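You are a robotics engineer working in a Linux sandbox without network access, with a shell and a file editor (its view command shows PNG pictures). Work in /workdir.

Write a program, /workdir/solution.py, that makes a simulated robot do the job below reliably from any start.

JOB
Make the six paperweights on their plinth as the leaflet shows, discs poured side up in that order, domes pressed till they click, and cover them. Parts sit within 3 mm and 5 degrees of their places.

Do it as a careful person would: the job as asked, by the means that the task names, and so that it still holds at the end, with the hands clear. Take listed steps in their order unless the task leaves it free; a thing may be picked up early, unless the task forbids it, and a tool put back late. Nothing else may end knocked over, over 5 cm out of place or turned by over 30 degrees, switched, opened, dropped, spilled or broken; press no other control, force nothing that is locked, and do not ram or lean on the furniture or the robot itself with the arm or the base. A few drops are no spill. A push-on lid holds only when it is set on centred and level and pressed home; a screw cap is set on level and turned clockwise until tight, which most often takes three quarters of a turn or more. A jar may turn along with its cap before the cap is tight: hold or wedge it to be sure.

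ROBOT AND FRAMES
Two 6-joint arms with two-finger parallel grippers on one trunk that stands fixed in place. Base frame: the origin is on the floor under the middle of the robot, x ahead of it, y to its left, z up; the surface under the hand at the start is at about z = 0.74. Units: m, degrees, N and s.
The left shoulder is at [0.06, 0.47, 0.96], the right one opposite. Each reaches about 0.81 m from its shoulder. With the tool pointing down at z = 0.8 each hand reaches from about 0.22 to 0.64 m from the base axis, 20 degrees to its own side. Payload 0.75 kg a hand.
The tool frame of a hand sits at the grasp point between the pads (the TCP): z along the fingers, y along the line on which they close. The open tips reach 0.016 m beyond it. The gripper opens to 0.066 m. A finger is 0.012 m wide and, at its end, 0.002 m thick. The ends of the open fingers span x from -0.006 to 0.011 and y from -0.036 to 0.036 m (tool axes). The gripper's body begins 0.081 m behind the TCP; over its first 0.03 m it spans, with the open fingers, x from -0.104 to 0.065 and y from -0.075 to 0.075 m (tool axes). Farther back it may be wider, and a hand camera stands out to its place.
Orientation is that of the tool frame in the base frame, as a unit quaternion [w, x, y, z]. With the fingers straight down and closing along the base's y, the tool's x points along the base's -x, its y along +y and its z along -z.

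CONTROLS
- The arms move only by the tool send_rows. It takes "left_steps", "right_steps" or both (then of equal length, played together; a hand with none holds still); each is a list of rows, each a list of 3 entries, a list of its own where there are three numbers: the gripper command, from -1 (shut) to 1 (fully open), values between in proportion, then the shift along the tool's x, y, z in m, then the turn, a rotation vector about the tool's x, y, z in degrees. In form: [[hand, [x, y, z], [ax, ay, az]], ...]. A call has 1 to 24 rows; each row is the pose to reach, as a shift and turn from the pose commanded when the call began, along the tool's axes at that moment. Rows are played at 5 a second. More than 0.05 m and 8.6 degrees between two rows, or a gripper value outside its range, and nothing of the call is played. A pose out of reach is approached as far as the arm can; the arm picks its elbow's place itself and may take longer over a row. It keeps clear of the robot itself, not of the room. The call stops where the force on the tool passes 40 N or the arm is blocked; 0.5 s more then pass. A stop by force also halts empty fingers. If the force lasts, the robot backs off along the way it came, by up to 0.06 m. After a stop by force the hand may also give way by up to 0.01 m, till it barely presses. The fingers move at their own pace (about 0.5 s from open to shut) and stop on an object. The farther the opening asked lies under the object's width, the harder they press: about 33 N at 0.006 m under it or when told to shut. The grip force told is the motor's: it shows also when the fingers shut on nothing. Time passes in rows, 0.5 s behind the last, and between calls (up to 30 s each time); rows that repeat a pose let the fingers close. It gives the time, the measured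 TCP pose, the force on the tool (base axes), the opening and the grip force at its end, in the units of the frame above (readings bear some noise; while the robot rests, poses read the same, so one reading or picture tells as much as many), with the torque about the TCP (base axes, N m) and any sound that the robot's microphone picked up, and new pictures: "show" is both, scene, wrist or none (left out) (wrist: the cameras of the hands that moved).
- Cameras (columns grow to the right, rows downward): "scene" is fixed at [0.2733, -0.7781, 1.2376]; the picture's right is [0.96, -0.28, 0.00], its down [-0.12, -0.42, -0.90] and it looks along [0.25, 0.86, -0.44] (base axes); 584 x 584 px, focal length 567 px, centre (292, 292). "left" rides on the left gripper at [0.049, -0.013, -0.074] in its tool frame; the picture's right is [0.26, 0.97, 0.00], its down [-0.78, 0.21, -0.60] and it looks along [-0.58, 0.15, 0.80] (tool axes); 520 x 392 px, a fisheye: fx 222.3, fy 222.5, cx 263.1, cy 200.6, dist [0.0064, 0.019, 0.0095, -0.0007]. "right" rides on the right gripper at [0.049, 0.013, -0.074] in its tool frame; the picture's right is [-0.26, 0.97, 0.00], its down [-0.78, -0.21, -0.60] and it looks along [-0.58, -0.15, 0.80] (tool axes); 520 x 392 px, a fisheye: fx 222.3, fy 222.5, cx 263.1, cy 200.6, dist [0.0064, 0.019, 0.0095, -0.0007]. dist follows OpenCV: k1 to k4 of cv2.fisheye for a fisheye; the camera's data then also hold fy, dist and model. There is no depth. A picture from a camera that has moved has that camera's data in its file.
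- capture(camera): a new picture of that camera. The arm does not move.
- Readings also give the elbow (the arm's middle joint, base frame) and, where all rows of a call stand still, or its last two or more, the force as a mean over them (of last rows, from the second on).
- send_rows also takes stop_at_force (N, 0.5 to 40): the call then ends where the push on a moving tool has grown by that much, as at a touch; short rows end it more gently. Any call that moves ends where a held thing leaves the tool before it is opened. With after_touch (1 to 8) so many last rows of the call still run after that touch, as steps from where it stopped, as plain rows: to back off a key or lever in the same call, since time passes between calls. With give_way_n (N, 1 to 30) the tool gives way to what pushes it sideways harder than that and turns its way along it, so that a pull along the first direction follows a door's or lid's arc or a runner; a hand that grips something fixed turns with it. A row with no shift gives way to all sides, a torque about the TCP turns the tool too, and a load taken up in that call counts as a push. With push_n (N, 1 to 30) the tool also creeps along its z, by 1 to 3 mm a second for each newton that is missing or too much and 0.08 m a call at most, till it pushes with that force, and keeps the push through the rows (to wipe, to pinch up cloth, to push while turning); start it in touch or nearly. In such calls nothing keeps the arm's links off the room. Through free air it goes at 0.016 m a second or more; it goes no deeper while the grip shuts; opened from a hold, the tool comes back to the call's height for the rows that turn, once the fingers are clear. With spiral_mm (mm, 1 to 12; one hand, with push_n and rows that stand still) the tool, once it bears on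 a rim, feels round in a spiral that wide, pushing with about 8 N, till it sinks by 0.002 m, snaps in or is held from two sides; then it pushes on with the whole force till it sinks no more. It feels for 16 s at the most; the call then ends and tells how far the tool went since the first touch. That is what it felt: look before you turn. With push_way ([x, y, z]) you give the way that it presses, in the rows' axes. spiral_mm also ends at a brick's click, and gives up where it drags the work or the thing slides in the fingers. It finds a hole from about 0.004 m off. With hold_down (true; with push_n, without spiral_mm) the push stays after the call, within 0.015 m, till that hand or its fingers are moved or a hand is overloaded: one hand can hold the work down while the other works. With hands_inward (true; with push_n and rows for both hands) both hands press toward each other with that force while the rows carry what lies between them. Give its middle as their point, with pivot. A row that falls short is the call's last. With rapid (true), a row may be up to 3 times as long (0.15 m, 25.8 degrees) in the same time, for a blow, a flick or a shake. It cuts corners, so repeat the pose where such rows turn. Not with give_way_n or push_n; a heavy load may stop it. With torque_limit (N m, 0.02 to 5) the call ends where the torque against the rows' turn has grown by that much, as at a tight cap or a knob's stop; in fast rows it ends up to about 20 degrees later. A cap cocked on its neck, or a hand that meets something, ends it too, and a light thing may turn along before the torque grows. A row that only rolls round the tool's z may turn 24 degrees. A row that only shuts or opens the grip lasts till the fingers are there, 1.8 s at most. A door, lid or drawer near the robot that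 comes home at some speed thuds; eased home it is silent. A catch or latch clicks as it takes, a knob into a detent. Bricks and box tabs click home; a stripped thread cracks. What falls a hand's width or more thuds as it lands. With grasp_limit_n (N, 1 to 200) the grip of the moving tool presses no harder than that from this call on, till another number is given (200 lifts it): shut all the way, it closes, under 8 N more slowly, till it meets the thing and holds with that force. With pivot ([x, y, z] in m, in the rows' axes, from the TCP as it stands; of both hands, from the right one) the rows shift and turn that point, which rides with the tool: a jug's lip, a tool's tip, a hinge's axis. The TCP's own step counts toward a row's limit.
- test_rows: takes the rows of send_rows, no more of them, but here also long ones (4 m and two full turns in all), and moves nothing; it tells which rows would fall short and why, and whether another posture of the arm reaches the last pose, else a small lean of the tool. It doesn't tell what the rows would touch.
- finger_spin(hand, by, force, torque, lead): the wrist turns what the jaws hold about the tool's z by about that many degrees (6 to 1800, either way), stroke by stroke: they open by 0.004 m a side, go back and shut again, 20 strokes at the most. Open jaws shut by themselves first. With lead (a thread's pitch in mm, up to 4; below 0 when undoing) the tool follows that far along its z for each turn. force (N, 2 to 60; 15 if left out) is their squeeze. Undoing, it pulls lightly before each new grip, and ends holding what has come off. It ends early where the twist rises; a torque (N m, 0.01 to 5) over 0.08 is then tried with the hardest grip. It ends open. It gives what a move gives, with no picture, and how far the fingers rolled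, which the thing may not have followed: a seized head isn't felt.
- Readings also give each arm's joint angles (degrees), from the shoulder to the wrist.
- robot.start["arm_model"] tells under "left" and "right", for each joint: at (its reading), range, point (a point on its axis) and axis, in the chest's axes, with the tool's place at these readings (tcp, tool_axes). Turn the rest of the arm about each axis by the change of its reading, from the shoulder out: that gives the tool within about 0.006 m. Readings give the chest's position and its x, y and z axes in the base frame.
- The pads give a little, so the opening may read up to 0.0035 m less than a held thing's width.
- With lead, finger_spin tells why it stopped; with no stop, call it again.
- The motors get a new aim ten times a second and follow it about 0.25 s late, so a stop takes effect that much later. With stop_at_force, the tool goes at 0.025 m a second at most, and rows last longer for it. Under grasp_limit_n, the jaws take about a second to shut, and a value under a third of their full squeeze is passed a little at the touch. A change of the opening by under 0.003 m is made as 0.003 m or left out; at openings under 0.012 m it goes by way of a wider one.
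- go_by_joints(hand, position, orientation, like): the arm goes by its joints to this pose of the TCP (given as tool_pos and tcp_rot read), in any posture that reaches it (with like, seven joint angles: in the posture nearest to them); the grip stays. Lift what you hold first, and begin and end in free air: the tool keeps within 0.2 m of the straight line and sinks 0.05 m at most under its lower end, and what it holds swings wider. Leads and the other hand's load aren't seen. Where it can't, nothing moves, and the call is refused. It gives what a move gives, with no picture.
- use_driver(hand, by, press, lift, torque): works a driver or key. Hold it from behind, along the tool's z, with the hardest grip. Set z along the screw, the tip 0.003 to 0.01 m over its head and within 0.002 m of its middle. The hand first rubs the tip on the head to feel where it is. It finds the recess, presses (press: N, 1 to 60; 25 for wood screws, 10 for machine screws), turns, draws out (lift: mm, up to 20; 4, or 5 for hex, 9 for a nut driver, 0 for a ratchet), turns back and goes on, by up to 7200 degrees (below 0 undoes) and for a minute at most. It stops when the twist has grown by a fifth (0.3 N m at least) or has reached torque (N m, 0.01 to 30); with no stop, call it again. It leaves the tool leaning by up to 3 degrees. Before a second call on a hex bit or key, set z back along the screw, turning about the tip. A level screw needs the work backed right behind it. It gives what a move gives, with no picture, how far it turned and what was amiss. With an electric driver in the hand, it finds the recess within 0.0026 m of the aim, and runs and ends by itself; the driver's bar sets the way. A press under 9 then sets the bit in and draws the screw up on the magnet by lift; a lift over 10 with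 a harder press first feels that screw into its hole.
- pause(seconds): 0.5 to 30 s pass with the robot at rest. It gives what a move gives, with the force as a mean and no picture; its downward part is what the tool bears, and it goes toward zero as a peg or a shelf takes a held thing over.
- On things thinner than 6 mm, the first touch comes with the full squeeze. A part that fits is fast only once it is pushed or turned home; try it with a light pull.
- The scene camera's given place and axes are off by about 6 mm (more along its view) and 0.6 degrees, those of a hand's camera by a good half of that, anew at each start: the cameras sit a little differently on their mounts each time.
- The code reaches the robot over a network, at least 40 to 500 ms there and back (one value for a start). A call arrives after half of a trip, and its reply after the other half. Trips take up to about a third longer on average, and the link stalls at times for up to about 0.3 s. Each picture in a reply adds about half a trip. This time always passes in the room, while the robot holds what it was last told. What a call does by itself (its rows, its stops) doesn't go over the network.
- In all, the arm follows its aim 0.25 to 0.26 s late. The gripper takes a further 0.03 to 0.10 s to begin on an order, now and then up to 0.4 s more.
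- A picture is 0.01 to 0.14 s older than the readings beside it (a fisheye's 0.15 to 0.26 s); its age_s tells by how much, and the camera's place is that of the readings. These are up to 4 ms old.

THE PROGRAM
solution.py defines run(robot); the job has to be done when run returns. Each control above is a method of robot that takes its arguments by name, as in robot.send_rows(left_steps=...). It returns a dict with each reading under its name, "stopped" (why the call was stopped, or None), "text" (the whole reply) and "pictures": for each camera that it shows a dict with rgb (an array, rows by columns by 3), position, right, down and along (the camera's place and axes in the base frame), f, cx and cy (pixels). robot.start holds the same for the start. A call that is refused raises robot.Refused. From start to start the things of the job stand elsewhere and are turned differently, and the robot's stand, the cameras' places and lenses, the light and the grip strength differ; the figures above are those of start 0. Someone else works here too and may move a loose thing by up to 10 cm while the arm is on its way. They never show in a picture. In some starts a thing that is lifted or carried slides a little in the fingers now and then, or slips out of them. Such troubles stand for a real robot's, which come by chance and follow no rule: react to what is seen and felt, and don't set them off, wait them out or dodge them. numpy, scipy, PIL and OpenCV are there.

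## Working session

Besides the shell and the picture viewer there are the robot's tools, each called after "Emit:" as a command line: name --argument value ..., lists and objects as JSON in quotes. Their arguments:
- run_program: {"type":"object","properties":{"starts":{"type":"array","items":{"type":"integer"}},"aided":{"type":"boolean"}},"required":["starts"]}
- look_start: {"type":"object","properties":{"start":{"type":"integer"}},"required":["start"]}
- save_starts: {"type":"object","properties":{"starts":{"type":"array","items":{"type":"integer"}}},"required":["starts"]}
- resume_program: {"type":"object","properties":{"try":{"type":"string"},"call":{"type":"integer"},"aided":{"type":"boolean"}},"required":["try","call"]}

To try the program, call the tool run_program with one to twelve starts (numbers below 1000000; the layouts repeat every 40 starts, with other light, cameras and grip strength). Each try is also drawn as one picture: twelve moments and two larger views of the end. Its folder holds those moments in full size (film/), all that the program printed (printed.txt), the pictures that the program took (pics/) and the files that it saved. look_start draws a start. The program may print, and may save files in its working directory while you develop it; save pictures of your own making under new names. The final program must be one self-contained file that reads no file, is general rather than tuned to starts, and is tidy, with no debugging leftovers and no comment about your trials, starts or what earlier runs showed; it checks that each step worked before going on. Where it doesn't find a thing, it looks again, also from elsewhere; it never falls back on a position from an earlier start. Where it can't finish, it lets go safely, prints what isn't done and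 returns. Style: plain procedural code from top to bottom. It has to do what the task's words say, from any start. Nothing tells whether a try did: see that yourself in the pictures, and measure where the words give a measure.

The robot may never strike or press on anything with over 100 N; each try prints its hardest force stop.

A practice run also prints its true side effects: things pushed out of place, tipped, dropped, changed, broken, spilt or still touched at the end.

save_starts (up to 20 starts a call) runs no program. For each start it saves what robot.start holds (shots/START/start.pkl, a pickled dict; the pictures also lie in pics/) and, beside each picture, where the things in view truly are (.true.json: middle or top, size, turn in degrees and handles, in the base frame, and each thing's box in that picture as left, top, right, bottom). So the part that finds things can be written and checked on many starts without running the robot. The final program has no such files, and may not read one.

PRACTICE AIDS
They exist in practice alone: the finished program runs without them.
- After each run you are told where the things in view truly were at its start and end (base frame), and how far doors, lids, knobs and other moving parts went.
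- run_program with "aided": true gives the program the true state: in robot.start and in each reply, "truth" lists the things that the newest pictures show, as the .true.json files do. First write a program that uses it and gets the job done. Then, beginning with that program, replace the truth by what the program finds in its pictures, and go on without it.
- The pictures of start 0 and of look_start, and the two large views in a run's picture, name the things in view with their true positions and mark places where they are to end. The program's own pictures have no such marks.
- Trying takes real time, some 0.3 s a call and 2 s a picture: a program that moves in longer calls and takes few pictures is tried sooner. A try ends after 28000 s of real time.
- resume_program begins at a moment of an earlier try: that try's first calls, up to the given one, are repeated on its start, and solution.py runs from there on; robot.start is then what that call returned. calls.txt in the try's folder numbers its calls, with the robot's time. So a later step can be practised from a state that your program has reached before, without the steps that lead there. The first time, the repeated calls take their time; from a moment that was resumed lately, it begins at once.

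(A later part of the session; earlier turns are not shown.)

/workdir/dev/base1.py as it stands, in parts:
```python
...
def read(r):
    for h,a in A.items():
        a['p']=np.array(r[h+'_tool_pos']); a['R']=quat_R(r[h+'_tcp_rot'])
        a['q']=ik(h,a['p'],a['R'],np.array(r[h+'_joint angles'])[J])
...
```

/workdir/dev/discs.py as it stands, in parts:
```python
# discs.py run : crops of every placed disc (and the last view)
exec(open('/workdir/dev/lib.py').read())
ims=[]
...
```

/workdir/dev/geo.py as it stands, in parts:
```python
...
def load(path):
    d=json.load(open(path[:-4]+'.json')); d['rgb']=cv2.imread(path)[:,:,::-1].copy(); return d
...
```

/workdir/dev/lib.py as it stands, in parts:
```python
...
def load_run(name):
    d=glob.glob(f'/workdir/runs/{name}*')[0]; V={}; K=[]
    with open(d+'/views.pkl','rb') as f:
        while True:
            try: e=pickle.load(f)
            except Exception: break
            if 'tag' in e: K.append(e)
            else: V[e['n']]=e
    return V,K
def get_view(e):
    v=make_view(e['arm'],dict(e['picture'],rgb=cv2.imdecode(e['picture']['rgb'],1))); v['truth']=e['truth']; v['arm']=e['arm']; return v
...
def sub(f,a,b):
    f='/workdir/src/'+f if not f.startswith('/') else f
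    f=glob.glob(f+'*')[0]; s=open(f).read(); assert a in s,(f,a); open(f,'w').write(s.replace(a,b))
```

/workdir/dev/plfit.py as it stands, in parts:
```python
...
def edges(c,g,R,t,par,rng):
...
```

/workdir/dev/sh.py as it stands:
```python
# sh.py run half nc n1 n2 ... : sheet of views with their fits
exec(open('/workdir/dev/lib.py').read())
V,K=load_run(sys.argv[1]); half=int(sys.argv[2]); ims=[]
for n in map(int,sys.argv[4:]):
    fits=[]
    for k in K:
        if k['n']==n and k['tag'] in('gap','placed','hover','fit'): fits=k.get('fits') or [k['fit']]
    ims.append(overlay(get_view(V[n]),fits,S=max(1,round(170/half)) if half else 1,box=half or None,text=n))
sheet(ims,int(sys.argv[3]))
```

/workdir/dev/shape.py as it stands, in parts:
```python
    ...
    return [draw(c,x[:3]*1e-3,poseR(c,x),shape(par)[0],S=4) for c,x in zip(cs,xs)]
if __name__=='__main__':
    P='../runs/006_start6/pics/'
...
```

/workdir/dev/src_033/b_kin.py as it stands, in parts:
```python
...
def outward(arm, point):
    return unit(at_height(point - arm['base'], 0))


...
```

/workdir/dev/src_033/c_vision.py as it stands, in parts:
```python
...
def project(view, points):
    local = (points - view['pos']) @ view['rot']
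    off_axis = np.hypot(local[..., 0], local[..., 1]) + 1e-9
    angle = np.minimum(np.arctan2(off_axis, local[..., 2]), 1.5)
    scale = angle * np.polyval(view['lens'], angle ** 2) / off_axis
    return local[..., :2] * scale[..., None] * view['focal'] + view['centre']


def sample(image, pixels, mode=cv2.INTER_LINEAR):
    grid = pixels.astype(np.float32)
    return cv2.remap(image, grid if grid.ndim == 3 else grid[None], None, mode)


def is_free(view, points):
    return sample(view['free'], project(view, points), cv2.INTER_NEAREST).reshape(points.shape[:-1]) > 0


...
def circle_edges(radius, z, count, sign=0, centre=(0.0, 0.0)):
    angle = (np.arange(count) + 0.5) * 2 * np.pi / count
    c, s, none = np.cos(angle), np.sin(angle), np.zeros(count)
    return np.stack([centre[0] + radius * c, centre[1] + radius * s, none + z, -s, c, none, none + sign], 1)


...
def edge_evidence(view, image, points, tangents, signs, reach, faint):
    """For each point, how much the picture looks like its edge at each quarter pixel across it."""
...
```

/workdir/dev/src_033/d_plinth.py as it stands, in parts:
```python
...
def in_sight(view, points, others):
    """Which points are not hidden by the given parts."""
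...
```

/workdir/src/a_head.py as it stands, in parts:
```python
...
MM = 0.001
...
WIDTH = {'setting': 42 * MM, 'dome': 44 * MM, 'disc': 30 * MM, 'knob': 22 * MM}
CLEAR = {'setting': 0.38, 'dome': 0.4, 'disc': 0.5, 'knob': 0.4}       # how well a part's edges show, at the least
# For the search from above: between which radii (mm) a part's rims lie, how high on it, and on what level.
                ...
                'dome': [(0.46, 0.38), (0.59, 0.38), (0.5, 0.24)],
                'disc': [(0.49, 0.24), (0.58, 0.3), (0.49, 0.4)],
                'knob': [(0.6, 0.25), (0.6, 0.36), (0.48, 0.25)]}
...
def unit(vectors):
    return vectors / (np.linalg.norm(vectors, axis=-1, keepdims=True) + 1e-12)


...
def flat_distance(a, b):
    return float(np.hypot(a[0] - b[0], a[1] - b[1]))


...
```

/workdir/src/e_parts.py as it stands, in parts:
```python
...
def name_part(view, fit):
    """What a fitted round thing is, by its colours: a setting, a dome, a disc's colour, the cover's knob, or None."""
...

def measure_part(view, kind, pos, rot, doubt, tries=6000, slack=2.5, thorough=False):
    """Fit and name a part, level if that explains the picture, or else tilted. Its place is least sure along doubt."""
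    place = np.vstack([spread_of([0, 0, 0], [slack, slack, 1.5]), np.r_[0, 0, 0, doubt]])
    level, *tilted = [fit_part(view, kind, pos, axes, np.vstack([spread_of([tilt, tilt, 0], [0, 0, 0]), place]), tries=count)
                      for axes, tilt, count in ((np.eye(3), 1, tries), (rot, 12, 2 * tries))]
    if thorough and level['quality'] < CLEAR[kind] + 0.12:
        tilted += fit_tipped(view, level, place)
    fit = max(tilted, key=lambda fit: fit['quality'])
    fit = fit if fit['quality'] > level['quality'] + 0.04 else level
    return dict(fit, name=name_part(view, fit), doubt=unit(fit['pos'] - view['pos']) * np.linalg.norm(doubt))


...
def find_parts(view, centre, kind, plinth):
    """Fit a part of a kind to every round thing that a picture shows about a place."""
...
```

View /workdir/v/a.png

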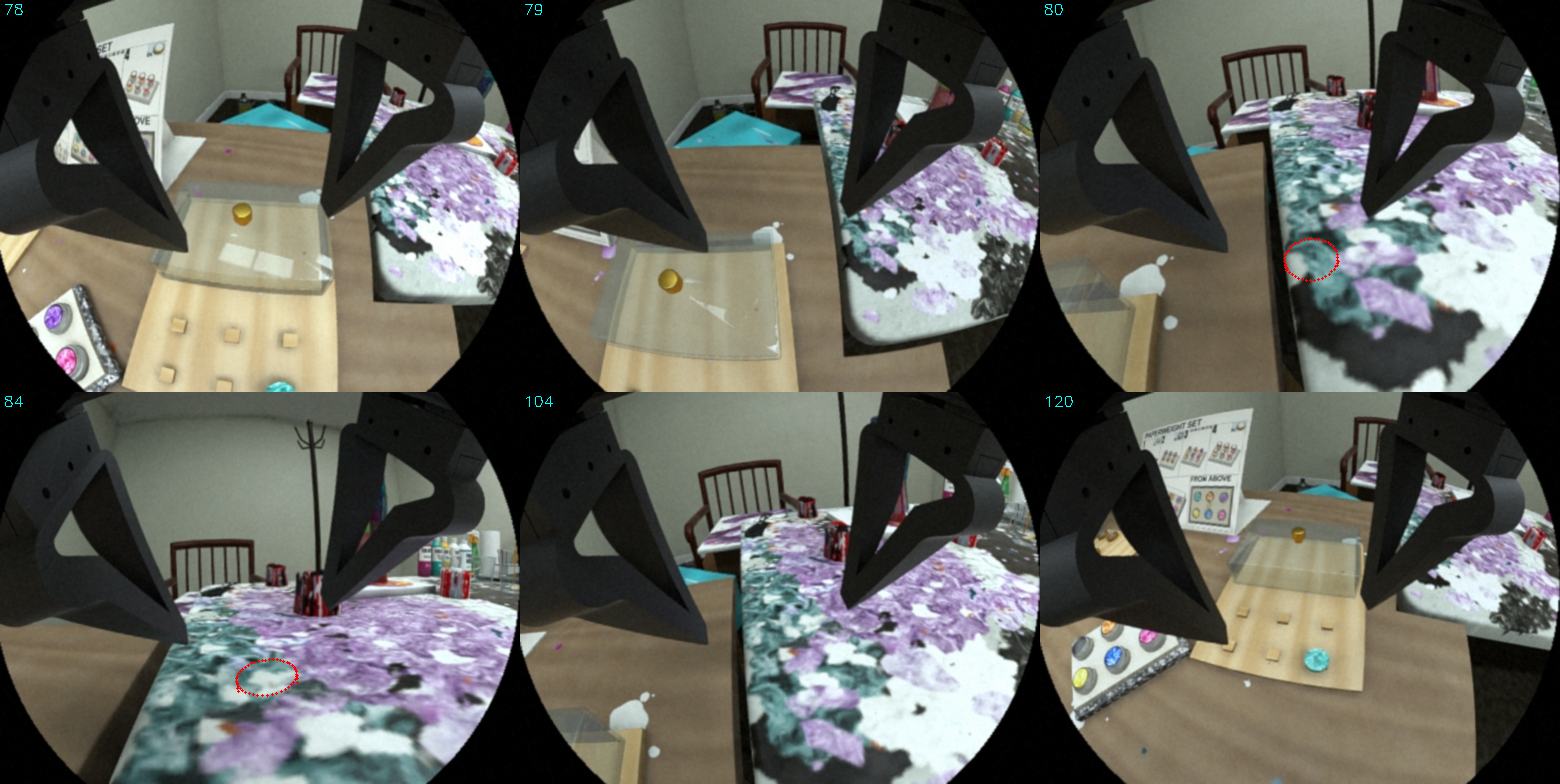

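```bash
cd /workdir
for k in "setting" "dome" "pink\|blue\|yellow\|purple\|orange\|teal" knob; do echo "== $k"; cat runs/03[2389]_*/log.txt | grep " hover \($k\) " | awk '{print $5}' | sort -n | awk '{a[NR]=$1} END{n=NR; printf "n=%d:", n; for(i=1;i<=40&&i<=n;i++) printf " %s", a[i]; print " ... med", a[int(n/2)]}'; done
ls shots | head -50; python3 - <<'E'
import json,glob
import numpy as np
P={}
for f in glob.glob('/workdir/shots/*/pics/*scene.true.json'):
    t=json.load(open(f))
    t=t if isinstance(t,list) else t.get('things',t)
    if not P: print(json.dumps(t)[:800])
    for e in (t if isinstance(t,list) else t.values()):
        P.setdefault(e['name'].split('_')[0].split(' ')[0],[]).append(e.get('middle') or e.get('top'))
for k,v in P.items():
    v=np.array(v); print(k,len(v),v.min(0),v.max(0))
E
```

```text
== setting
n=262: 0.306 0.318 0.319 0.321 0.323 0.328 0.34 0.345 0.347 0.359 0.36 0.365 0.367 0.367 0.372 0.373 0.374 0.374 0.376 0.387 0.388 0.39 0.396 0.399 0.399 0.399 0.4 0.402 0.403 0.405 0.407 0.408 0.409 0.41 0.41 0.411 0.413 0.413 0.413 0.415 ... med 0.53
== dome
n=246: 0.378 0.381 0.4 0.417 0.42 0.426 0.453 0.469 0.471 0.486 0.494 0.505 0.505 0.508 0.508 0.51 0.513 0.513 0.518 0.519 0.519 0.53 0.535 0.539 0.546 0.55 0.55 0.552 0.553 0.555 0.557 0.558 0.56 0.56 0.561 0.562 0.562 0.566 0.567 0.568 ... med 0.617
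== pink\|blue\|yellow\|purple\|orange\|teal
n=248: 0.392 0.406 0.426 0.428 0.431 0.439 0.445 0.455 0.463 0.466 0.469 0.47 0.475 0.476 0.491 0.494 0.513 0.529 0.546 0.579 0.582 0.588 0.599 0.6 0.605 0.609 0.61 0.615 0.618 0.622 0.628 0.631 0.641 0.641 0.648 0.649 0.65 0.651 0.654 0.656 ... med 0.736
== knob
n=38: 0.582 0.583 0.585 0.588 0.598 0.603 0.604 0.604 0.61 0.615 0.623 0.627 0.631 0.634 0.636 0.638 0.64 0.641 0.646 0.649 0.65 0.657 0.659 0.66 0.669 0.679 0.683 0.685 0.687 0.69 0.707 0.708 0.714 0.716 0.718 0.721 0.726 0.753 ... med 0.646
0
1
10
11
12
13
14
15
16
17
18
19
2
3
4
5
6
7
8
9
[{"name": "slate plinth", "centre": [0.592, -0.038, 0.752], "size": [0.216, 0.15, 0.025], "yaw": -76.0, "tilt": 0, "foot_top_z": [0.74, 0.765], "box": [210, 334, 358, 402]}, {"name": "metal setting", "centre": [0.517, 0.219, 0.758], "size": [0.042, 0.042, 0.018], "yaw": 16.0, "tilt": 0, "foot_top_z": [0.749, 0.767], "box": [194, 311, 217, 327]}, {"name": "teal poured disc", "centre": [0.54, -0.357, 0.759], "size": [0.03, 0.03, 0.007], "yaw": -90.0, "tilt": 0, "foot_top_z": [0.756, 0.763], "box": [296, 444, 321, 460]}, {"name": "metal setting", "centre": [0.553, 0.152, 0.758], "size": [0.042, 0.042, 0.018], "yaw": -90.0, "tilt": 0, "foot_top_z": [0.749, 0.767], "box": [220, 320, 244, 336]}, {"name": "orange poured disc", "centre": [0.598, -0.357, 0.759], "size": [0.03, 0.03, 0.007], "yaw": Traceback (most recent call last):
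  File "<stdin>", line 11, in <module>
    return umr_minimum(a, axis, None, out, keepdims, initial, where)
TypeError: '<=' not supported between instances of 'NoneType' and 'NoneType'
```

```bash
cd /workdir && python3 - <<'E'
import json,glob
import numpy as np
np.set_printoptions(precision=3,suppress=True,linewidth=200)
P={}
for s in range(20):
  seen={}
  for f in glob.glob(f'/workdir/shots/{s}/pics/*.true.json'):
    for e in json.load(open(f)):
        c=e.get('centre') or e.get('top')
        n=e['name']; n='disc' if 'disc' in n else n
        seen[(n,tuple(c))]=1
  for n,c in seen: P.setdefault(n,[]).append(c)
  d=np.array([c for n,c in seen if n=='disc']); cv=[c for n,c in seen if 'cover' in n]
  print(s,len(d),d.min(0)[:2],d.max(0)[:2],cv)
for k,v in P.items():
    v=np.array(v); print(k,len(v),v.min(0),v.max(0))
E
```

```text
Traceback (most recent call last):
  File "<stdin>", line 9, in <module>
AttributeError: 'str' object has no attribute 'get'
```

```bash
cd /workdir && ls shots/0/pics; python3 - <<'E'
import json,glob
import numpy as np
np.set_printoptions(precision=3,suppress=True,linewidth=200)
P={}
for s in range(20):
  seen={}
  for f in glob.glob(f'/workdir/shots/{s}/pics/*.true.json'):
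    t=json.load(open(f))
    if isinstance(t,dict): t=t.get('things',[])
    for e in t:
        c=e.get('centre') or e.get('top')
        n=e['name']; n='disc' if 'disc' in n else n
        seen[(n,tuple(c))]=1
  for n,c in seen: P.setdefault(n,[]).append(c)
  d=np.array([c for n,c in seen if n=='disc']); cv=[c for n,c in seen if 'cover' in n]
  print(s,len(d),d.min(0)[:2],d.max(0)[:2],cv)
for k,v in P.items():
    v=np.array(v); print(k,len(v),v.min(0),v.max(0))
E
```

```text
000_left.json
000_left.png
000_left.true.json
000_right.json
000_right.png
000_right.true.json
000_scene.json
000_scene.png
000_scene.true.json
0 6 [ 0.439 -0.295] [ 0.501 -0.169] [(0.624, -0.227, 0.784)]
1 6 [ 0.49  -0.357] [ 0.548 -0.233] [(0.673, -0.295, 0.784)]
2 6 [ 0.54  -0.307] [ 0.598 -0.183] [(0.723, -0.245, 0.784)]
3 6 [ 0.54  -0.357] [ 0.598 -0.233] [(0.723, -0.295, 0.784)]
4 6 [ 0.483 -0.348] [ 0.554 -0.218] [(0.672, -0.3, 0.784)]
5 6 [ 0.44  -0.307] [ 0.498 -0.183] [(0.623, -0.245, 0.784)]
6 6 [ 0.438 -0.311] [ 0.498 -0.186] [(0.622, -0.245, 0.784)]
7 6 [ 0.434 -0.32 ] [ 0.498 -0.194] [(0.62, -0.264, 0.784)]
8 6 [ 0.49  -0.357] [ 0.548 -0.233] [(0.673, -0.295, 0.784)]
9 6 [ 0.439 -0.271] [ 0.502 -0.145] [(0.624, -0.215, 0.784)]
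10 6 [ 0.438 -0.331] [ 0.501 -0.205] [(0.623, -0.273, 0.784)]
11 6 [ 0.435 -0.364] [ 0.501 -0.237] [(0.622, -0.309, 0.784)]
12 6 [ 0.494 -0.279] [ 0.563 -0.15 ] [(0.666, -0.267, 0.784)]
13 6 [ 0.54  -0.307] [ 0.598 -0.183] [(0.723, -0.245, 0.784)]
14 6 [ 0.434 -0.252] [ 0.493 -0.127] [(0.617, -0.189, 0.784)]
15 6 [ 0.49  -0.307] [ 0.548 -0.183] [(0.673, -0.245, 0.784)]
16 6 [ 0.49  -0.307] [ 0.548 -0.183] [(0.673, -0.245, 0.784)]
17 6 [ 0.44  -0.307] [ 0.498 -0.183] [(0.623, -0.245, 0.784)]
18 6 [ 0.492 -0.352] [ 0.55  -0.228] [(0.675, -0.29, 0.784)]
19 6 [ 0.487 -0.265] [ 0.554 -0.137] [(0.674, -0.212, 0.784)]
slate plinth 20 [ 0.45  -0.052  0.752] [0.592 0.099 0.752]
metal setting 120 [0.407 0.127 0.755] [0.725 0.324 0.758]
disc 120 [ 0.434 -0.364  0.759] [ 0.598 -0.127  0.759]
clear cover 20 [ 0.617 -0.309  0.784] [ 0.723 -0.189  0.784]
glass dome 40 [0.41  0.293 0.758] [0.537 0.468 0.76 ]
```

```bash
cd /workdir && cat > dev/an_busy.py <<'E'
exec(open('/workdir/dev/lib.py').read())
def busy(view,fit):
    r=WIDTH[fit['kind']]/2
    ring=np.vstack([circle_edges(r+d*MM,0,44) for d in (5,9)])
    pts=ring[:,:3]+fit['pos']
    keep_=is_free(view,pts)&in_sight(view,pts,[fit])
    if keep_.sum()<10: return -1,-1
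    ev=edge_evidence(view,view['image'],pts[keep_],ring[keep_,3:6],ring[keep_,6],2,4.0)[2]
    return ev.max(1).mean(), np.median(ev.max(1))
if __name__=='__main__':
  out=[]
  for d in sorted(glob.glob('/workdir/runs/03[2389]_*')):
    name=os.path.basename(d)
    V={};K=[]
    with open(d+'/views.pkl','rb') as f:
        while True:
            try: e=pickle.load(f)
            except Exception: break
            if 'tag' in e: K.append(e)
            else: V[e['n']]=e
    for k in K:
        if k['tag']=='hover':
            v=get_view(V[k['n']]); f=k['fit']
            out.append((name,k['n'],f['kind'],f['name'],f['quality'],*busy(v,f),f.get('tone')))
  pickle.dump(out,open('/tmp/busy.pkl','wb'))
E
python3 dev/an_busy.py; python3 - <<'E'
import pickle,numpy as np
o=pickle.load(open('/tmp/busy.pkl','rb'))
for kind in ('setting','dome','disc','knob'):
    r=[x for x in o if x[2]==kind]
    print(kind,len(r),np.percentile([x[5] for x in r],[0,10,50,90,97,100]).round(2),np.percentile([x[6] for x in r],[0,10,50,90,97,100]).round(2))
    for x in sorted(r,key=lambda x:x[4]-x[6])[:26 if kind=='disc' else 8]: print('   ',x[0],x[1],x[3],*['%.2f'%y for y in x[4:7]],np.round(x[7],2) if x[7] is not None else None)
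E
```

```text
setting 270 [0.19 0.32 0.37 0.43 0.46 0.51] [0.18 0.3  0.35 0.42 0.45 0.52]
    039_start51 24 None 0.13 0.36 0.32 [0.41 0.44]
    039_start52 38 None 0.08 0.21 0.21 [0.34 0.34]
    033_start4 19 None 0.12 0.25 0.24 [0.52 0.45]
    032_start11 42 None 0.09 0.19 0.18 [0.63 0.63]
    033_start17 28 None 0.09 0.19 0.18 [0.59 0.52]
    033_start19 35 None 0.09 0.19 0.18 [0.56 0.49]
    039_start58 46 setting 0.45 0.50 0.52 [ 0.1  -0.04]
    032_start3 57 setting 0.37 0.42 0.44 [0.26 0.06]
dome 245 [0.23 0.31 0.35 0.41 0.43 0.62] [0.2  0.28 0.33 0.39 0.42 0.66]
    039_start52 174 dome 0.55 0.62 0.66 [ 1.13 -0.23]
    039_start52 175 dome 0.45 0.56 0.51 [ 0.88 -0.04]
    038_start47 89 None 0.22 0.29 0.26 [0.43 0.43]
    039_start52 119 dome 0.49 0.46 0.40 [1.59 0.09]
    039_start52 121 dome 0.47 0.38 0.35 [0.99 0.11]
    039_start52 234 dome 0.40 0.32 0.27 [1.53 0.04]
    039_start52 236 dome 0.42 0.34 0.28 [1.31 0.05]
    039_start52 120 dome 0.47 0.35 0.33 [1.03 0.28]
disc 248 [0.27 0.34 0.38 0.54 0.6  0.65] [0.26 0.32 0.37 0.52 0.64 0.73]
    039_start54 89 teal 0.47 0.62 0.62 [178.31   0.31]
    039_start54 87 teal 0.47 0.55 0.59 [179.69   0.32]
    039_start54 86 teal 0.47 0.57 0.59 [178.47   0.33]
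    039_start54 81 teal 0.43 0.51 0.53 [179.81   0.33]
    039_start54 83 teal 0.45 0.55 0.55 [180.82   0.31]
    039_start54 102 teal 0.55 0.61 0.64 [180.76   0.23]
    039_start54 88 teal 0.51 0.61 0.60 [181.93   0.31]
    039_start54 84 teal 0.49 0.59 0.58 [180.69   0.3 ]
    039_start54 105 teal 0.44 0.51 0.51 [179.44   0.33]
    039_start54 110 teal 0.41 0.49 0.48 [180.     0.32]
    039_start54 114 teal 0.39 0.46 0.47 [181.49   0.36]
    039_start54 108 teal 0.47 0.53 0.54 [179.81   0.33]
    039_start54 80 teal 0.46 0.51 0.53 [180.04   0.34]
    039_start54 99 teal 0.43 0.50 0.49 [179.     0.29]
    039_start54 113 teal 0.43 0.49 0.49 [180.01   0.35]
    039_start54 97 blue 0.48 0.53 0.52 [2.1852e+02 2.0000e-01]
    039_start54 109 teal 0.45 0.50 0.47 [180.57   0.32]
    033_start47 164 purple 0.58 0.56 0.59 [277.11   0.56]
    033_start47 150 purple 0.61 0.59 0.61 [277.85   0.53]
    033_start47 157 purple 0.74 0.61 0.73 [280.87   0.31]
    033_start47 178 purple 0.68 0.59 0.67 [277.29   0.52]
    033_start47 126 purple 0.70 0.58 0.68 [277.16   0.54]
    033_start47 158 purple 0.66 0.59 0.65 [277.28   0.57]
    039_start54 94 teal 0.53 0.51 0.51 [177.89   0.29]
    033_start47 156 purple 0.71 0.60 0.68 [277.13   0.57]
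    033_start47 172 purple 0.71 0.58 0.68 [277.24   0.54]
knob 38 [0.17 0.24 0.29 0.34 0.36 0.4 ] [0.16 0.18 0.25 0.3  0.32 0.36]
    033_start19 122 knob 0.59 0.32 0.31 [1.19 1.27]
    038_start43 123 knob 0.58 0.28 0.27 [1.04 1.09]
    033_start19 125 knob 0.65 0.35 0.32 [1.17 1.22]
    033_start17 119 knob 0.69 0.40 0.36 [1.16 1.21]
    039_start55 121 knob 0.63 0.30 0.29 [1.12 1.18]
    038_start15 117 knob 0.60 0.27 0.25 [1.14 1.2 ]
    039_start58 118 knob 0.64 0.31 0.28 [1.05 1.13]
    039_start44 123 knob 0.66 0.35 0.30 [1.24 1.3 ]
```

```bash
cd /workdir && python3 - <<'E'
s=open('dev/an_busy.py').read()
a=s.index("def busy"); b=s.index("if __name__")
s=s[:a]+'''def busy(view,fit):
    r=WIDTH[fit['kind']]/2
    pts=circle_edges(r+8*MM,0,40)[:,:3]+fit['pos']
    keep_=is_free(view,pts)&in_sight(view,pts,[fit])
    if keep_.sum()<10: return -1,-1
    c=sample(view['image'],project(view,pts))[0][keep_]
    return np.median(np.abs(np.diff(c.mean(1)))), 100*np.median(np.abs(np.diff(np.log(c+8),axis=0)).max(1))
'''+s[b:]
open('dev/an_busy.py','w').write(s)
E
python3 dev/an_busy.py; python3 - <<'E'
import pickle,numpy as np
o=pickle.load(open('/tmp/busy.pkl','rb'))
for kind in ('setting','dome','disc','knob'):
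    r=[x for x in o if x[2]==kind]
    print(kind,len(r),np.percentile([x[5] for x in r],[0,10,50,90,97,100]).round(2),np.percentile([x[6] for x in r],[0,10,50,90,97,100]).round(2))
    for x in sorted(r,key=lambda x:-x[6])[:44 if kind=='disc' else 8]: print('   ',x[0],x[1],x[3],*['%.2f'%y for y in x[4:7]],np.round(x[7],2) if x[7] is not None else None)
E
```

```text
setting 270 [1.82 3.02 4.16 5.66 6.44 8.34] [1.71 2.72 3.93 5.44 6.47 7.38]
    038_start45 19 setting 0.36 4.31 7.38 [0.52 0.2 ]
    032_start11 50 setting 0.40 5.41 7.32 [0.26 0.15]
    039_start51 44 setting 0.44 7.51 7.27 [ 0.08 -0.03]
    033_start15 17 setting 0.60 7.57 6.95 [0.14 0.  ]
    033_start45 69 setting 0.60 4.44 6.93 [0.15 0.06]
    039_start55 17 setting 0.60 8.34 6.85 [0.11 0.01]
    038_start45 45 setting 0.59 3.87 6.56 [0.15 0.06]
    038_start15 17 setting 0.58 7.60 6.48 [ 0.16 -0.  ]
dome 245 [ 2.23  2.88  4.04  5.44  6.01 13.96] [ 2.26  3.23  4.1   5.41  6.97 10.97]
    038_start42 94 dome 0.58 5.87 10.97 [1.41 0.15]
    038_start42 95 dome 0.62 4.90 9.43 [1.34 0.14]
    032_start3 100 dome 0.53 5.27 8.33 [1.15 0.08]
    032_start2 101 dome 0.73 8.78 8.30 [ 1.17 -0.02]
    039_start52 175 dome 0.45 13.96 8.24 [ 0.88 -0.04]
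    038_start43 87 dome 0.71 5.10 7.80 [1.17 0.06]
    032_start3 101 dome 0.64 5.23 7.48 [1.26 0.13]
    038_start47 89 None 0.22 8.67 7.14 [0.43 0.43]
disc 248 [ 1.7   2.32  3.6   5.16 16.27 25.97] [ 1.62  2.13  2.96  4.4  17.59 26.1 ]
    039_start54 105 teal 0.44 13.44 26.10 [179.44   0.33]
    039_start54 86 teal 0.47 25.97 25.77 [178.47   0.33]
    039_start54 89 teal 0.47 25.01 22.73 [178.31   0.31]
    039_start54 81 teal 0.43 14.57 21.52 [179.81   0.33]
    039_start54 110 teal 0.41 10.27 20.45 [180.     0.32]
    039_start54 80 teal 0.46 12.93 19.75 [180.04   0.34]
    039_start54 108 teal 0.47 9.23 18.13 [179.81   0.33]
    039_start54 102 teal 0.55 17.98 17.80 [180.76   0.23]
    039_start54 109 teal 0.45 12.71 17.29 [180.57   0.32]
    039_start54 88 teal 0.51 23.13 16.44 [181.93   0.31]
    039_start54 83 teal 0.45 18.10 16.13 [180.82   0.31]
    039_start54 87 teal 0.47 18.33 15.63 [179.69   0.32]
    039_start54 97 blue 0.48 21.45 15.58 [2.1852e+02 2.0000e-01]
    039_start54 114 teal 0.39 7.65 15.13 [181.49   0.36]
    039_start54 84 teal 0.49 17.45 14.15 [180.69   0.3 ]
    039_start54 99 teal 0.43 9.45 12.32 [179.     0.29]
    039_start54 113 teal 0.43 4.88 10.75 [180.01   0.35]
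    039_start54 94 teal 0.53 10.79 9.94 [177.89   0.29]
    039_start54 95 teal 0.49 9.73 8.36 [175.     0.29]
    033_start47 157 purple 0.74 7.70 5.99 [280.87   0.31]
    033_start47 150 purple 0.61 6.29 4.93 [277.85   0.53]
    033_start18 96 orange 0.81 4.81 4.78 [24.53  0.87]
    033_start18 90 orange 0.69 5.00 4.57 [24.72  0.87]
    039_start48 65 pink 0.71 5.00 4.49 [327.84   0.59]
    033_start47 144 purple 0.68 5.72 4.48 [278.12   0.51]
    038_start40 44 pink 0.76 5.72 4.36 [337.75   0.62]
    033_start18 92 orange 0.69 3.85 4.31 [24.4   0.88]
    039_start51 71 purple 0.64 4.45 4.16 [269.84   0.49]
    039_start54 69 purple 0.66 3.64 4.09 [262.2    0.48]
    039_start54 63 yellow 0.80 3.83 3.99 [53.07  0.75]
    039_start55 60 blue 0.77 5.29 3.98 [219.89   0.64]
    033_start47 156 purple 0.71 5.54 3.96 [277.13   0.57]
    033_start14 51 blue 0.79 4.74 3.93 [219.85   0.63]
    032_start3 74 yellow 0.80 4.35 3.88 [50.07  0.75]
    039_start48 76 yellow 0.79 2.97 3.86 [52.31  0.81]
    033_start47 108 blue 0.77 4.47 3.82 [220.41   0.58]
    039_start54 57 blue 0.78 4.75 3.82 [220.     0.69]
    033_start16 52 blue 0.77 4.32 3.77 [219.33   0.52]
    038_start15 49 pink 0.77 5.45 3.76 [332.19   0.54]
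    033_start14 57 yellow 0.80 4.61 3.71 [49.08  0.76]
    032_start11 58 pink 0.71 3.57 3.68 [330.44   0.6 ]
    039_start48 71 blue 0.77 3.76 3.68 [219.46   0.73]
    038_start15 54 blue 0.78 4.59 3.67 [219.44   0.65]
    038_start40 54 yellow 0.80 3.79 3.64 [47.95  0.93]
knob 38 [1.44 1.85 2.56 3.61 3.91 4.47] [1.48 1.62 2.19 2.85 3.02 3.36]
    032_start1 118 knob 0.67 4.47 3.36 [1.06 1.13]
    038_start18 124 knob 0.64 3.62 3.03 [1.09 1.14]
    039_start44 123 knob 0.66 2.51 2.94 [1.24 1.3 ]
    032_start11 124 knob 0.72 2.80 2.93 [1.04 1.09]
    032_start3 136 knob 0.61 2.40 2.81 [1.16 1.21]
    038_start47 126 knob 0.71 2.89 2.78 [1.16 1.21]
    039_start51 121 knob 0.75 3.61 2.72 [1.04 1.07]
    039_start48 133 knob 0.63 2.00 2.46 [1.05 1.14]
```

```bash
cd /workdir && cp -r src dev/src_039 && python3 - <<'E'
exec(open('/workdir/dev/lib.py').read())
sub('e_parts','''def measure_part(view, kind,''','''def busyness(view, fit):
    """How mottled the ground round a fitted part is, from 0 to 1. On a mottled ground, any model finds edges."""
    ring = circle_edges(WIDTH[fit['kind']] / 2 + 8 * MM, 0, 40)[:, :3] + fit['pos']
    colours = sample(view['image'], project(view, ring))[0][is_free(view, ring) & in_sight(view, ring, [fit])]
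    steps = np.abs(np.diff(np.log(colours + 8), axis=0)).max(1)
    return float(np.clip((np.median(steps) - 0.07) / 0.07, 0, 1)) if len(steps) > 8 else 0.0


def measure_part(view, kind,''')
sub('e_parts',"return dict(fit, name=name_part(view, fit), doubt=unit(fit['pos'] - view['pos']) * np.linalg.norm(doubt))",
"return dict(fit, name=name_part(view, fit), quality=fit['quality'] - 0.2 * busyness(view, fit),\n                doubt=unit(fit['pos'] - view['pos']) * np.linalg.norm(doubt))")
sub('a_head',"'disc': 0.5, 'knob': 0.4}","'disc': 0.56, 'knob': 0.4}")
sub('a_head',"'disc': [(0.49, 0.24), (0.58, 0.3), (0.49, 0.4)]","'disc': [(0.46, 0.25), (0.56, 0.25), (0.46, 0.38)]")
E
cat runs/03[2389]_*/log.txt | grep "placed True disc" | sed 's/.*disc [a-z]* [a-z]* (//' | awk '{print $1}' | sort -n | head -12 | tr '\n' ' '; echo; cat runs/03[2389]_*/log.txt | grep "closer \(pink\|blue\|yellow\|purple\|orange\|teal\)" | cut -c1-100 | head -40
cat > /tmp/t.py <<'E'
exec(open('/workdir/dev/lib.py').read())
V,K=load_run('039_start54')
for n,spot in ((78,(.49,-.24)),(79,(.58,-.3)),(82,(.71,-.4)),(85,(.79,-.45)),(119,(.49,-.4)),(120,(.35,-.28))):
  v=get_view(V[n]); arm=v['arm']
  for kind in ('disc','setting','dome'):
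    fits=find_parts(v,(np.r_[spot,0]+0.04*outward(arm,np.r_[spot,0]))[:2],kind,arm['plinth'])
    print(n,kind,[(f['name'],(f['pos'][:2]*1000).round().tolist(),round(f['quality'],2)) for f in fits if f['quality']>CLEAR[kind]-0.12 and (kind=='disc' or f['name']==kind)])
E
python3 /tmp/t.py
```

```text
0.579 0.625 0.634 0.661 0.662 0.668 0.675 0.681 0.698 0.701 0.703 0.704 
c214 v79 closer teal [685.5 -407.8 748.1] 0.394 0.129
c177 v68 closer orange [494.0 -313.2 745.9] 0.399 0.143
c222 v91 closer teal [802.3 -454.9 741.1] 0.521 9.0
c224 v93 closer teal [740.2 -502.5 744.0] 0.513 13.7
c239 v101 closer teal [792.7 -462.2 747.9] 0.506 17.5
c242 v104 closer teal [716.7 -402.8 744.8] 0.484 0.122
c253 v107 closer teal [711.6 -403.0 749.0] 0.491 17.5
c258 v112 closer teal [690.1 -408.7 750.5] 0.458 9.7
c264 v118 closer teal [685.9 -404.8 753.0] 0.393 0.0596
78 disc [('yellow', [660.0, -177.0], 0.7), ('teal', [676.0, -399.0], 0.45), ('yellow', [400.0, -106.0], 0.49), ('yellow', [559.0, -378.0], 0.46), ('yellow', [551.0, -124.0], 0.48)]
78 setting [('setting', [593.0, -391.0], 0.3), ('setting', [455.0, -220.0], 0.27), ('setting', [691.0, -279.0], 0.37), ('setting', [436.0, -272.0], 0.38)]
78 dome []
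79 disc [('yellow', [632.0, -157.0], 0.71)]
79 setting [('setting', [698.0, -281.0], 0.3), ('setting', [581.0, -457.0], 0.28)]
79 dome []
82 disc [('teal', [742.0, -498.0], 0.5), ('teal', [875.0, -455.0], 0.46), ('purple', [718.0, -561.0], 0.61), ('purple', [942.0, -466.0], 0.56), ('purple', [883.0, -524.0], 0.55)]
82 setting [('setting', [707.0, -286.0], 0.26), ('setting', [648.0, -429.0], 0.27), ('setting', [737.0, -494.0], 0.33), ('setting', [717.0, -596.0], 0.31)]
82 dome []
85 disc [('teal', [955.0, -447.0], 0.55), ('purple', [987.0, -521.0], 0.51), ('purple', [838.0, -528.0], 0.53), ('purple', [883.0, -527.0], 0.54), ('teal', [794.0, -456.0], 0.46), ('blue', [1028.0, -407.0], 0.5), ('purple', [721.0, -564.0], 0.54), ('purple', [853.0, -493.0], 0.46)]
85 setting [('setting', [988.0, -488.0], 0.38), ('setting', [794.0, -642.0], 0.28), ('setting', [767.0, -615.0], 0.3), ('setting', [724.0, -649.0], 0.27), ('setting', [805.0, -526.0], 0.27), ('setting', [969.0, -447.0], 0.42), ('setting', [907.0, -415.0], 0.32)]
85 dome []
119 disc [('teal', [708.0, -414.0], 0.45)]
119 setting [('setting', [433.0, -279.0], 0.36), ('setting', [638.0, -428.0], 0.26), ('setting', [701.0, -477.0], 0.46), ('setting', [672.0, -445.0], 0.28), ('setting', [578.0, -588.0], 0.29), ('setting', [573.0, -465.0], 0.28)]
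119 dome []
120 disc [('teal', [435.0, -277.0], 0.83), ('yellow', [550.0, -384.0], 0.5), ('yellow', [396.0, -133.0], 0.45), ('yellow', [535.0, -120.0], 0.45)]
120 setting [('setting', [434.0, -272.0], 0.34), ('setting', [341.0, -88.0], 0.39), ('setting', [568.0, -408.0], 0.28)]
120 dome []
```

```bash
cd /workdir && cat > /tmp/t.py <<'E'
exec(open('/workdir/dev/lib.py').read())
V,K=load_run('039_start54')
for n in (80,84,86,91,93,94,97,101,104,105,107,112,118):
  v=get_view(V[n]); arm=v['arm']
  c=v['pos']+(v['tool_rot']@[-.2,0,1])*(0.75-v['pos'][2])/(v['tool_rot']@[-.2,0,1])[2]
  for kind in ('disc','setting'):
    fits=[f for f in find_parts(v,c[:2],kind,arm['plinth']) if flat_distance(f['pos'],c)<0.07]
    fits=sorted(fits,key=lambda f:-f['quality'])[:3]
    fits=[measure_part(v,kind,f['pos'],np.eye(3),1.5*f['doubt'],tries=30000,slack=3.5,thorough=True) for f in fits]
    print(n,kind,[(f['name'],(f['pos']*1000).round().tolist(),round(f['quality'],2),round(busyness(v,f),1),np.round(f.get('tone',0),2).tolist()) for f in fits])
E
python3 /tmp/t.py; python3 dev/sh.py 027_start11 60 5 63 64 66 68 70 72 73 74 62 61
```

```text
80 disc [('teal', [719.0, -414.0, 746.0], 0.31, 1.0, [179.6999969482422, 0.3400000035762787]), ('teal', [678.0, -402.0, 762.0], 0.23, 1.0, [181.0399932861328, 0.3400000035762787]), ('blue', [676.0, -430.0, 749.0], 0.29, 1.0, [243.05999755859375, 0.20000000298023224])]
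80 setting [('setting', [680.0, -435.0, 747.0], 0.22, 0.5, [-0.12999999523162842, -0.1599999964237213]), ('setting', [741.0, -405.0, 746.0], 0.14, 1.0, [-0.10000000149011612, -0.23999999463558197]), ('setting', [728.0, -407.0, 739.0], 0.13, 1.0, [-0.07999999821186066, -0.33000001311302185])]
84 disc [('purple', [791.0, -509.0, 753.0], 0.54, 0.4, [269.30999755859375, 0.27000001072883606]), (None, [837.0, -453.0, 760.0], 0.37, 1.0, [219.2899932861328, 0.20000000298023224]), ('teal', [814.0, -435.0, 755.0], 0.38, 0.9, [178.36000061035156, 0.33000001311302185])]
84 setting [('setting', [774.0, -493.0, 745.0], 0.25, 1.0, [-0.12999999523162842, -0.15000000596046448]), ('setting', [782.0, -486.0, 757.0], 0.24, 1.0, [-0.12999999523162842, -0.14000000059604645]), ('setting', [826.0, -433.0, 755.0], 0.26, 1.0, [-0.25, -0.30000001192092896])]
86 disc [('teal', [819.0, -437.0, 755.0], 0.34, 1.0, [179.22999572753906, 0.3400000035762787]), ('teal', [858.0, -421.0, 755.0], 0.4, 1.0, [176.86000061035156, 0.3400000035762787]), ('blue', [810.0, -462.0, 753.0], 0.33, 0.8, [197.52999877929688, 0.23999999463558197])]
86 setting [('setting', [873.0, -415.0, 735.0], 0.27, 1.0, [-0.25, -0.20999999344348907]), ('setting', [839.0, -443.0, 742.0], 0.28, 1.0, [-0.14000000059604645, -0.3499999940395355]), ('setting', [789.0, -496.0, 758.0], 0.24, 1.0, [-0.12999999523162842, -0.12999999523162842])]
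91 disc [('teal', [882.0, -418.0, 756.0], 0.48, 0.4, [178.82000732421875, 0.36000001430511475]), ('purple', [825.0, -519.0, 757.0], 0.47, 0.2, [269.5, 0.2800000011920929]), ('purple', [886.0, -463.0, 759.0], 0.37, 0.6, [256.20001220703125, 0.25])]
91 setting [('setting', [830.0, -442.0, 749.0], 0.18, 1.0, [-0.18000000715255737, -0.30000001192092896]), ('setting', [874.0, -449.0, 743.0], 0.25, 0.7, [-0.23000000417232513, -0.36000001430511475]), ('setting', [812.0, -469.0, 749.0], 0.19, 1.0, [-0.1599999964237213, -0.1899999976158142])]
93 disc [('teal', [733.0, -501.0, 753.0], 0.47, 0.3, [178.6300048828125, 0.28999999165534973]), ('teal', [771.0, -458.0, 766.0], 0.35, 1.0, [179.75999450683594, 0.2800000011920929]), ('purple', [769.0, -521.0, 756.0], 0.28, 1.0, [268.1099853515625, 0.3199999928474426])]
93 setting [('setting', [750.0, -443.0, 738.0], 0.13, 1.0, [-0.05999999865889549, -0.12999999523162842]), ('setting', [770.0, -506.0, 748.0], 0.12, 1.0, [-0.11999999731779099, -0.14000000059604645]), ('setting', [810.0, -542.0, 746.0], 0.2, 0.8, [-0.10999999940395355, -0.14000000059604645])]
94 disc [('teal', [725.0, -495.0, 757.0], 0.38, 0.4, [177.47000122070312, 0.28999999165534973]), ('purple', [762.0, -509.0, 750.0], 0.36, 1.0, [268.54998779296875, 0.28999999165534973]), ('teal', [709.0, -473.0, 756.0], 0.16, 1.0, [178.3699951171875, 0.33000001311302185])]
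94 setting [('setting', [766.0, -505.0, 747.0], 0.14, 1.0, [-0.11999999731779099, -0.14000000059604645]), ('setting', [747.0, -444.0, 742.0], 0.23, 1.0, [-0.11999999731779099, -0.05000000074505806]), ('setting', [703.0, -473.0, 749.0], 0.1, 1.0, [-0.18000000715255737, -0.20999999344348907])]
97 disc [('teal', [725.0, -496.0, 755.0], 0.42, 0.4, [179.1300048828125, 0.3100000023841858]), ('purple', [760.0, -508.0, 752.0], 0.31, 1.0, [268.8299865722656, 0.30000001192092896]), ('teal', [708.0, -432.0, 760.0], 0.24, 1.0, [178.57000732421875, 0.36000001430511475])]
97 setting [('setting', [710.0, -472.0, 750.0], 0.05, 1.0, [-0.05999999865889549, -0.2800000011920929]), ('setting', [755.0, -499.0, 755.0], 0.16, 1.0, [-0.11999999731779099, -0.14000000059604645])]
101 disc [('purple', [797.0, -515.0, 758.0], 0.41, 0.4, [267.9100036621094, 0.3199999928474426]), ('teal', [774.0, -450.0, 761.0], 0.33, 1.0, [179.08999633789062, 0.27000001072883606]), ('teal', [856.0, -461.0, 759.0], 0.43, 0.5, [190.83999633789062, 0.27000001072883606])]
101 setting [('setting', [752.0, -443.0, 741.0], 0.12, 1.0, [-0.07999999821186066, -0.14000000059604645]), ('setting', [823.0, -444.0, 755.0], 0.28, 1.0, [-0.17000000178813934, -0.25999999046325684]), ('setting', [825.0, -421.0, 752.0], 0.19, 1.0, [-0.20999999344348907, -0.25999999046325684])]
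104 disc [('teal', [777.0, -442.0, 758.0], 0.41, 1.0, [179.72000122070312, 0.27000001072883606]), ('teal', [783.0, -404.0, 750.0], 0.36, 1.0, [179.60000610351562, 0.3199999928474426]), ('teal', [736.0, -405.0, 758.0], 0.38, 1.0, [178.75, 0.30000001192092896])]
104 setting [('setting', [750.0, -437.0, 744.0], 0.15, 1.0, [-0.11999999731779099, -0.14000000059604645]), ('setting', [678.0, -440.0, 752.0], 0.19, 0.6, [-0.11999999731779099, -0.1599999964237213]), ('setting', [761.0, -410.0, 748.0], 0.19, 1.0, [-0.07999999821186066, -0.3100000023841858])]
105 disc [('teal', [709.0, -454.0, 751.0], 0.43, 0.4, [183.80999755859375, 0.27000001072883606]), ('teal', [712.0, -403.0, 752.0], 0.24, 1.0, [179.0, 0.3499999940395355]), ('blue', [679.0, -430.0, 745.0], 0.25, 1.0, [228.4600067138672, 0.20000000298023224])]
105 setting [('setting', [713.0, -453.0, 732.0], 0.2, 0.8, [-0.10000000149011612, -0.09000000357627869]), ('setting', [748.0, -406.0, 738.0], 0.14, 1.0, [-0.05999999865889549, -0.23999999463558197]), ('setting', [681.0, -437.0, 743.0], 0.12, 1.0, [-0.12999999523162842, -0.1599999964237213])]
107 disc [('teal', [776.0, -442.0, 759.0], 0.4, 1.0, [179.82000732421875, 0.27000001072883606]), ('teal', [796.0, -403.0, 748.0], 0.38, 1.0, [178.91000366210938, 0.3199999928474426]), ('teal', [719.0, -414.0, 754.0], 0.35, 1.0, [179.8800048828125, 0.3400000035762787])]
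107 setting [('setting', [749.0, -437.0, 739.0], 0.15, 1.0, [-0.11999999731779099, -0.12999999523162842]), ('setting', [774.0, -409.0, 749.0], 0.18, 1.0, [-0.10000000149011612, -0.3199999928474426]), ('setting', [710.0, -438.0, 754.0], 0.14, 1.0, [-0.15000000596046448, -0.10000000149011612])]
112 disc [('teal', [773.0, -443.0, 762.0], 0.43, 1.0, [180.05999755859375, 0.27000001072883606]), ('teal', [794.0, -403.0, 749.0], 0.36, 1.0, [179.32000732421875, 0.3199999928474426]), ('teal', [734.0, -406.0, 759.0], 0.39, 1.0, [179.10000610351562, 0.3100000023841858])]
112 setting [('setting', [768.0, -409.0, 749.0], 0.15, 1.0, [-0.07000000029802322, -0.3100000023841858]), ('setting', [749.0, -437.0, 741.0], 0.15, 1.0, [-0.12999999523162842, -0.12999999523162842]), ('setting', [682.0, -445.0, 742.0], 0.1, 1.0, [-0.12999999523162842, -0.18000000715255737])]
118 disc [('teal', [717.0, -408.0, 763.0], 0.32, 1.0, [180.13999938964844, 0.3499999940395355]), ('teal', [731.0, -405.0, 759.0], 0.31, 1.0, [180.64999389648438, 0.3400000035762787]), ('teal', [675.0, -438.0, 763.0], 0.26, 1.0, [186.67999267578125, 0.27000001072883606])]
118 setting [('setting', [647.0, -424.0, 758.0], 0.17, 0.6, [-0.05000000074505806, -0.03999999910593033]), ('setting', [769.0, -409.0, 748.0], 0.19, 1.0, [-0.11999999731779099, -0.3100000023841858]), ('setting', [749.0, -437.0, 738.0], 0.16, 1.0, [-0.11999999731779099, -0.12999999523162842])]
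```

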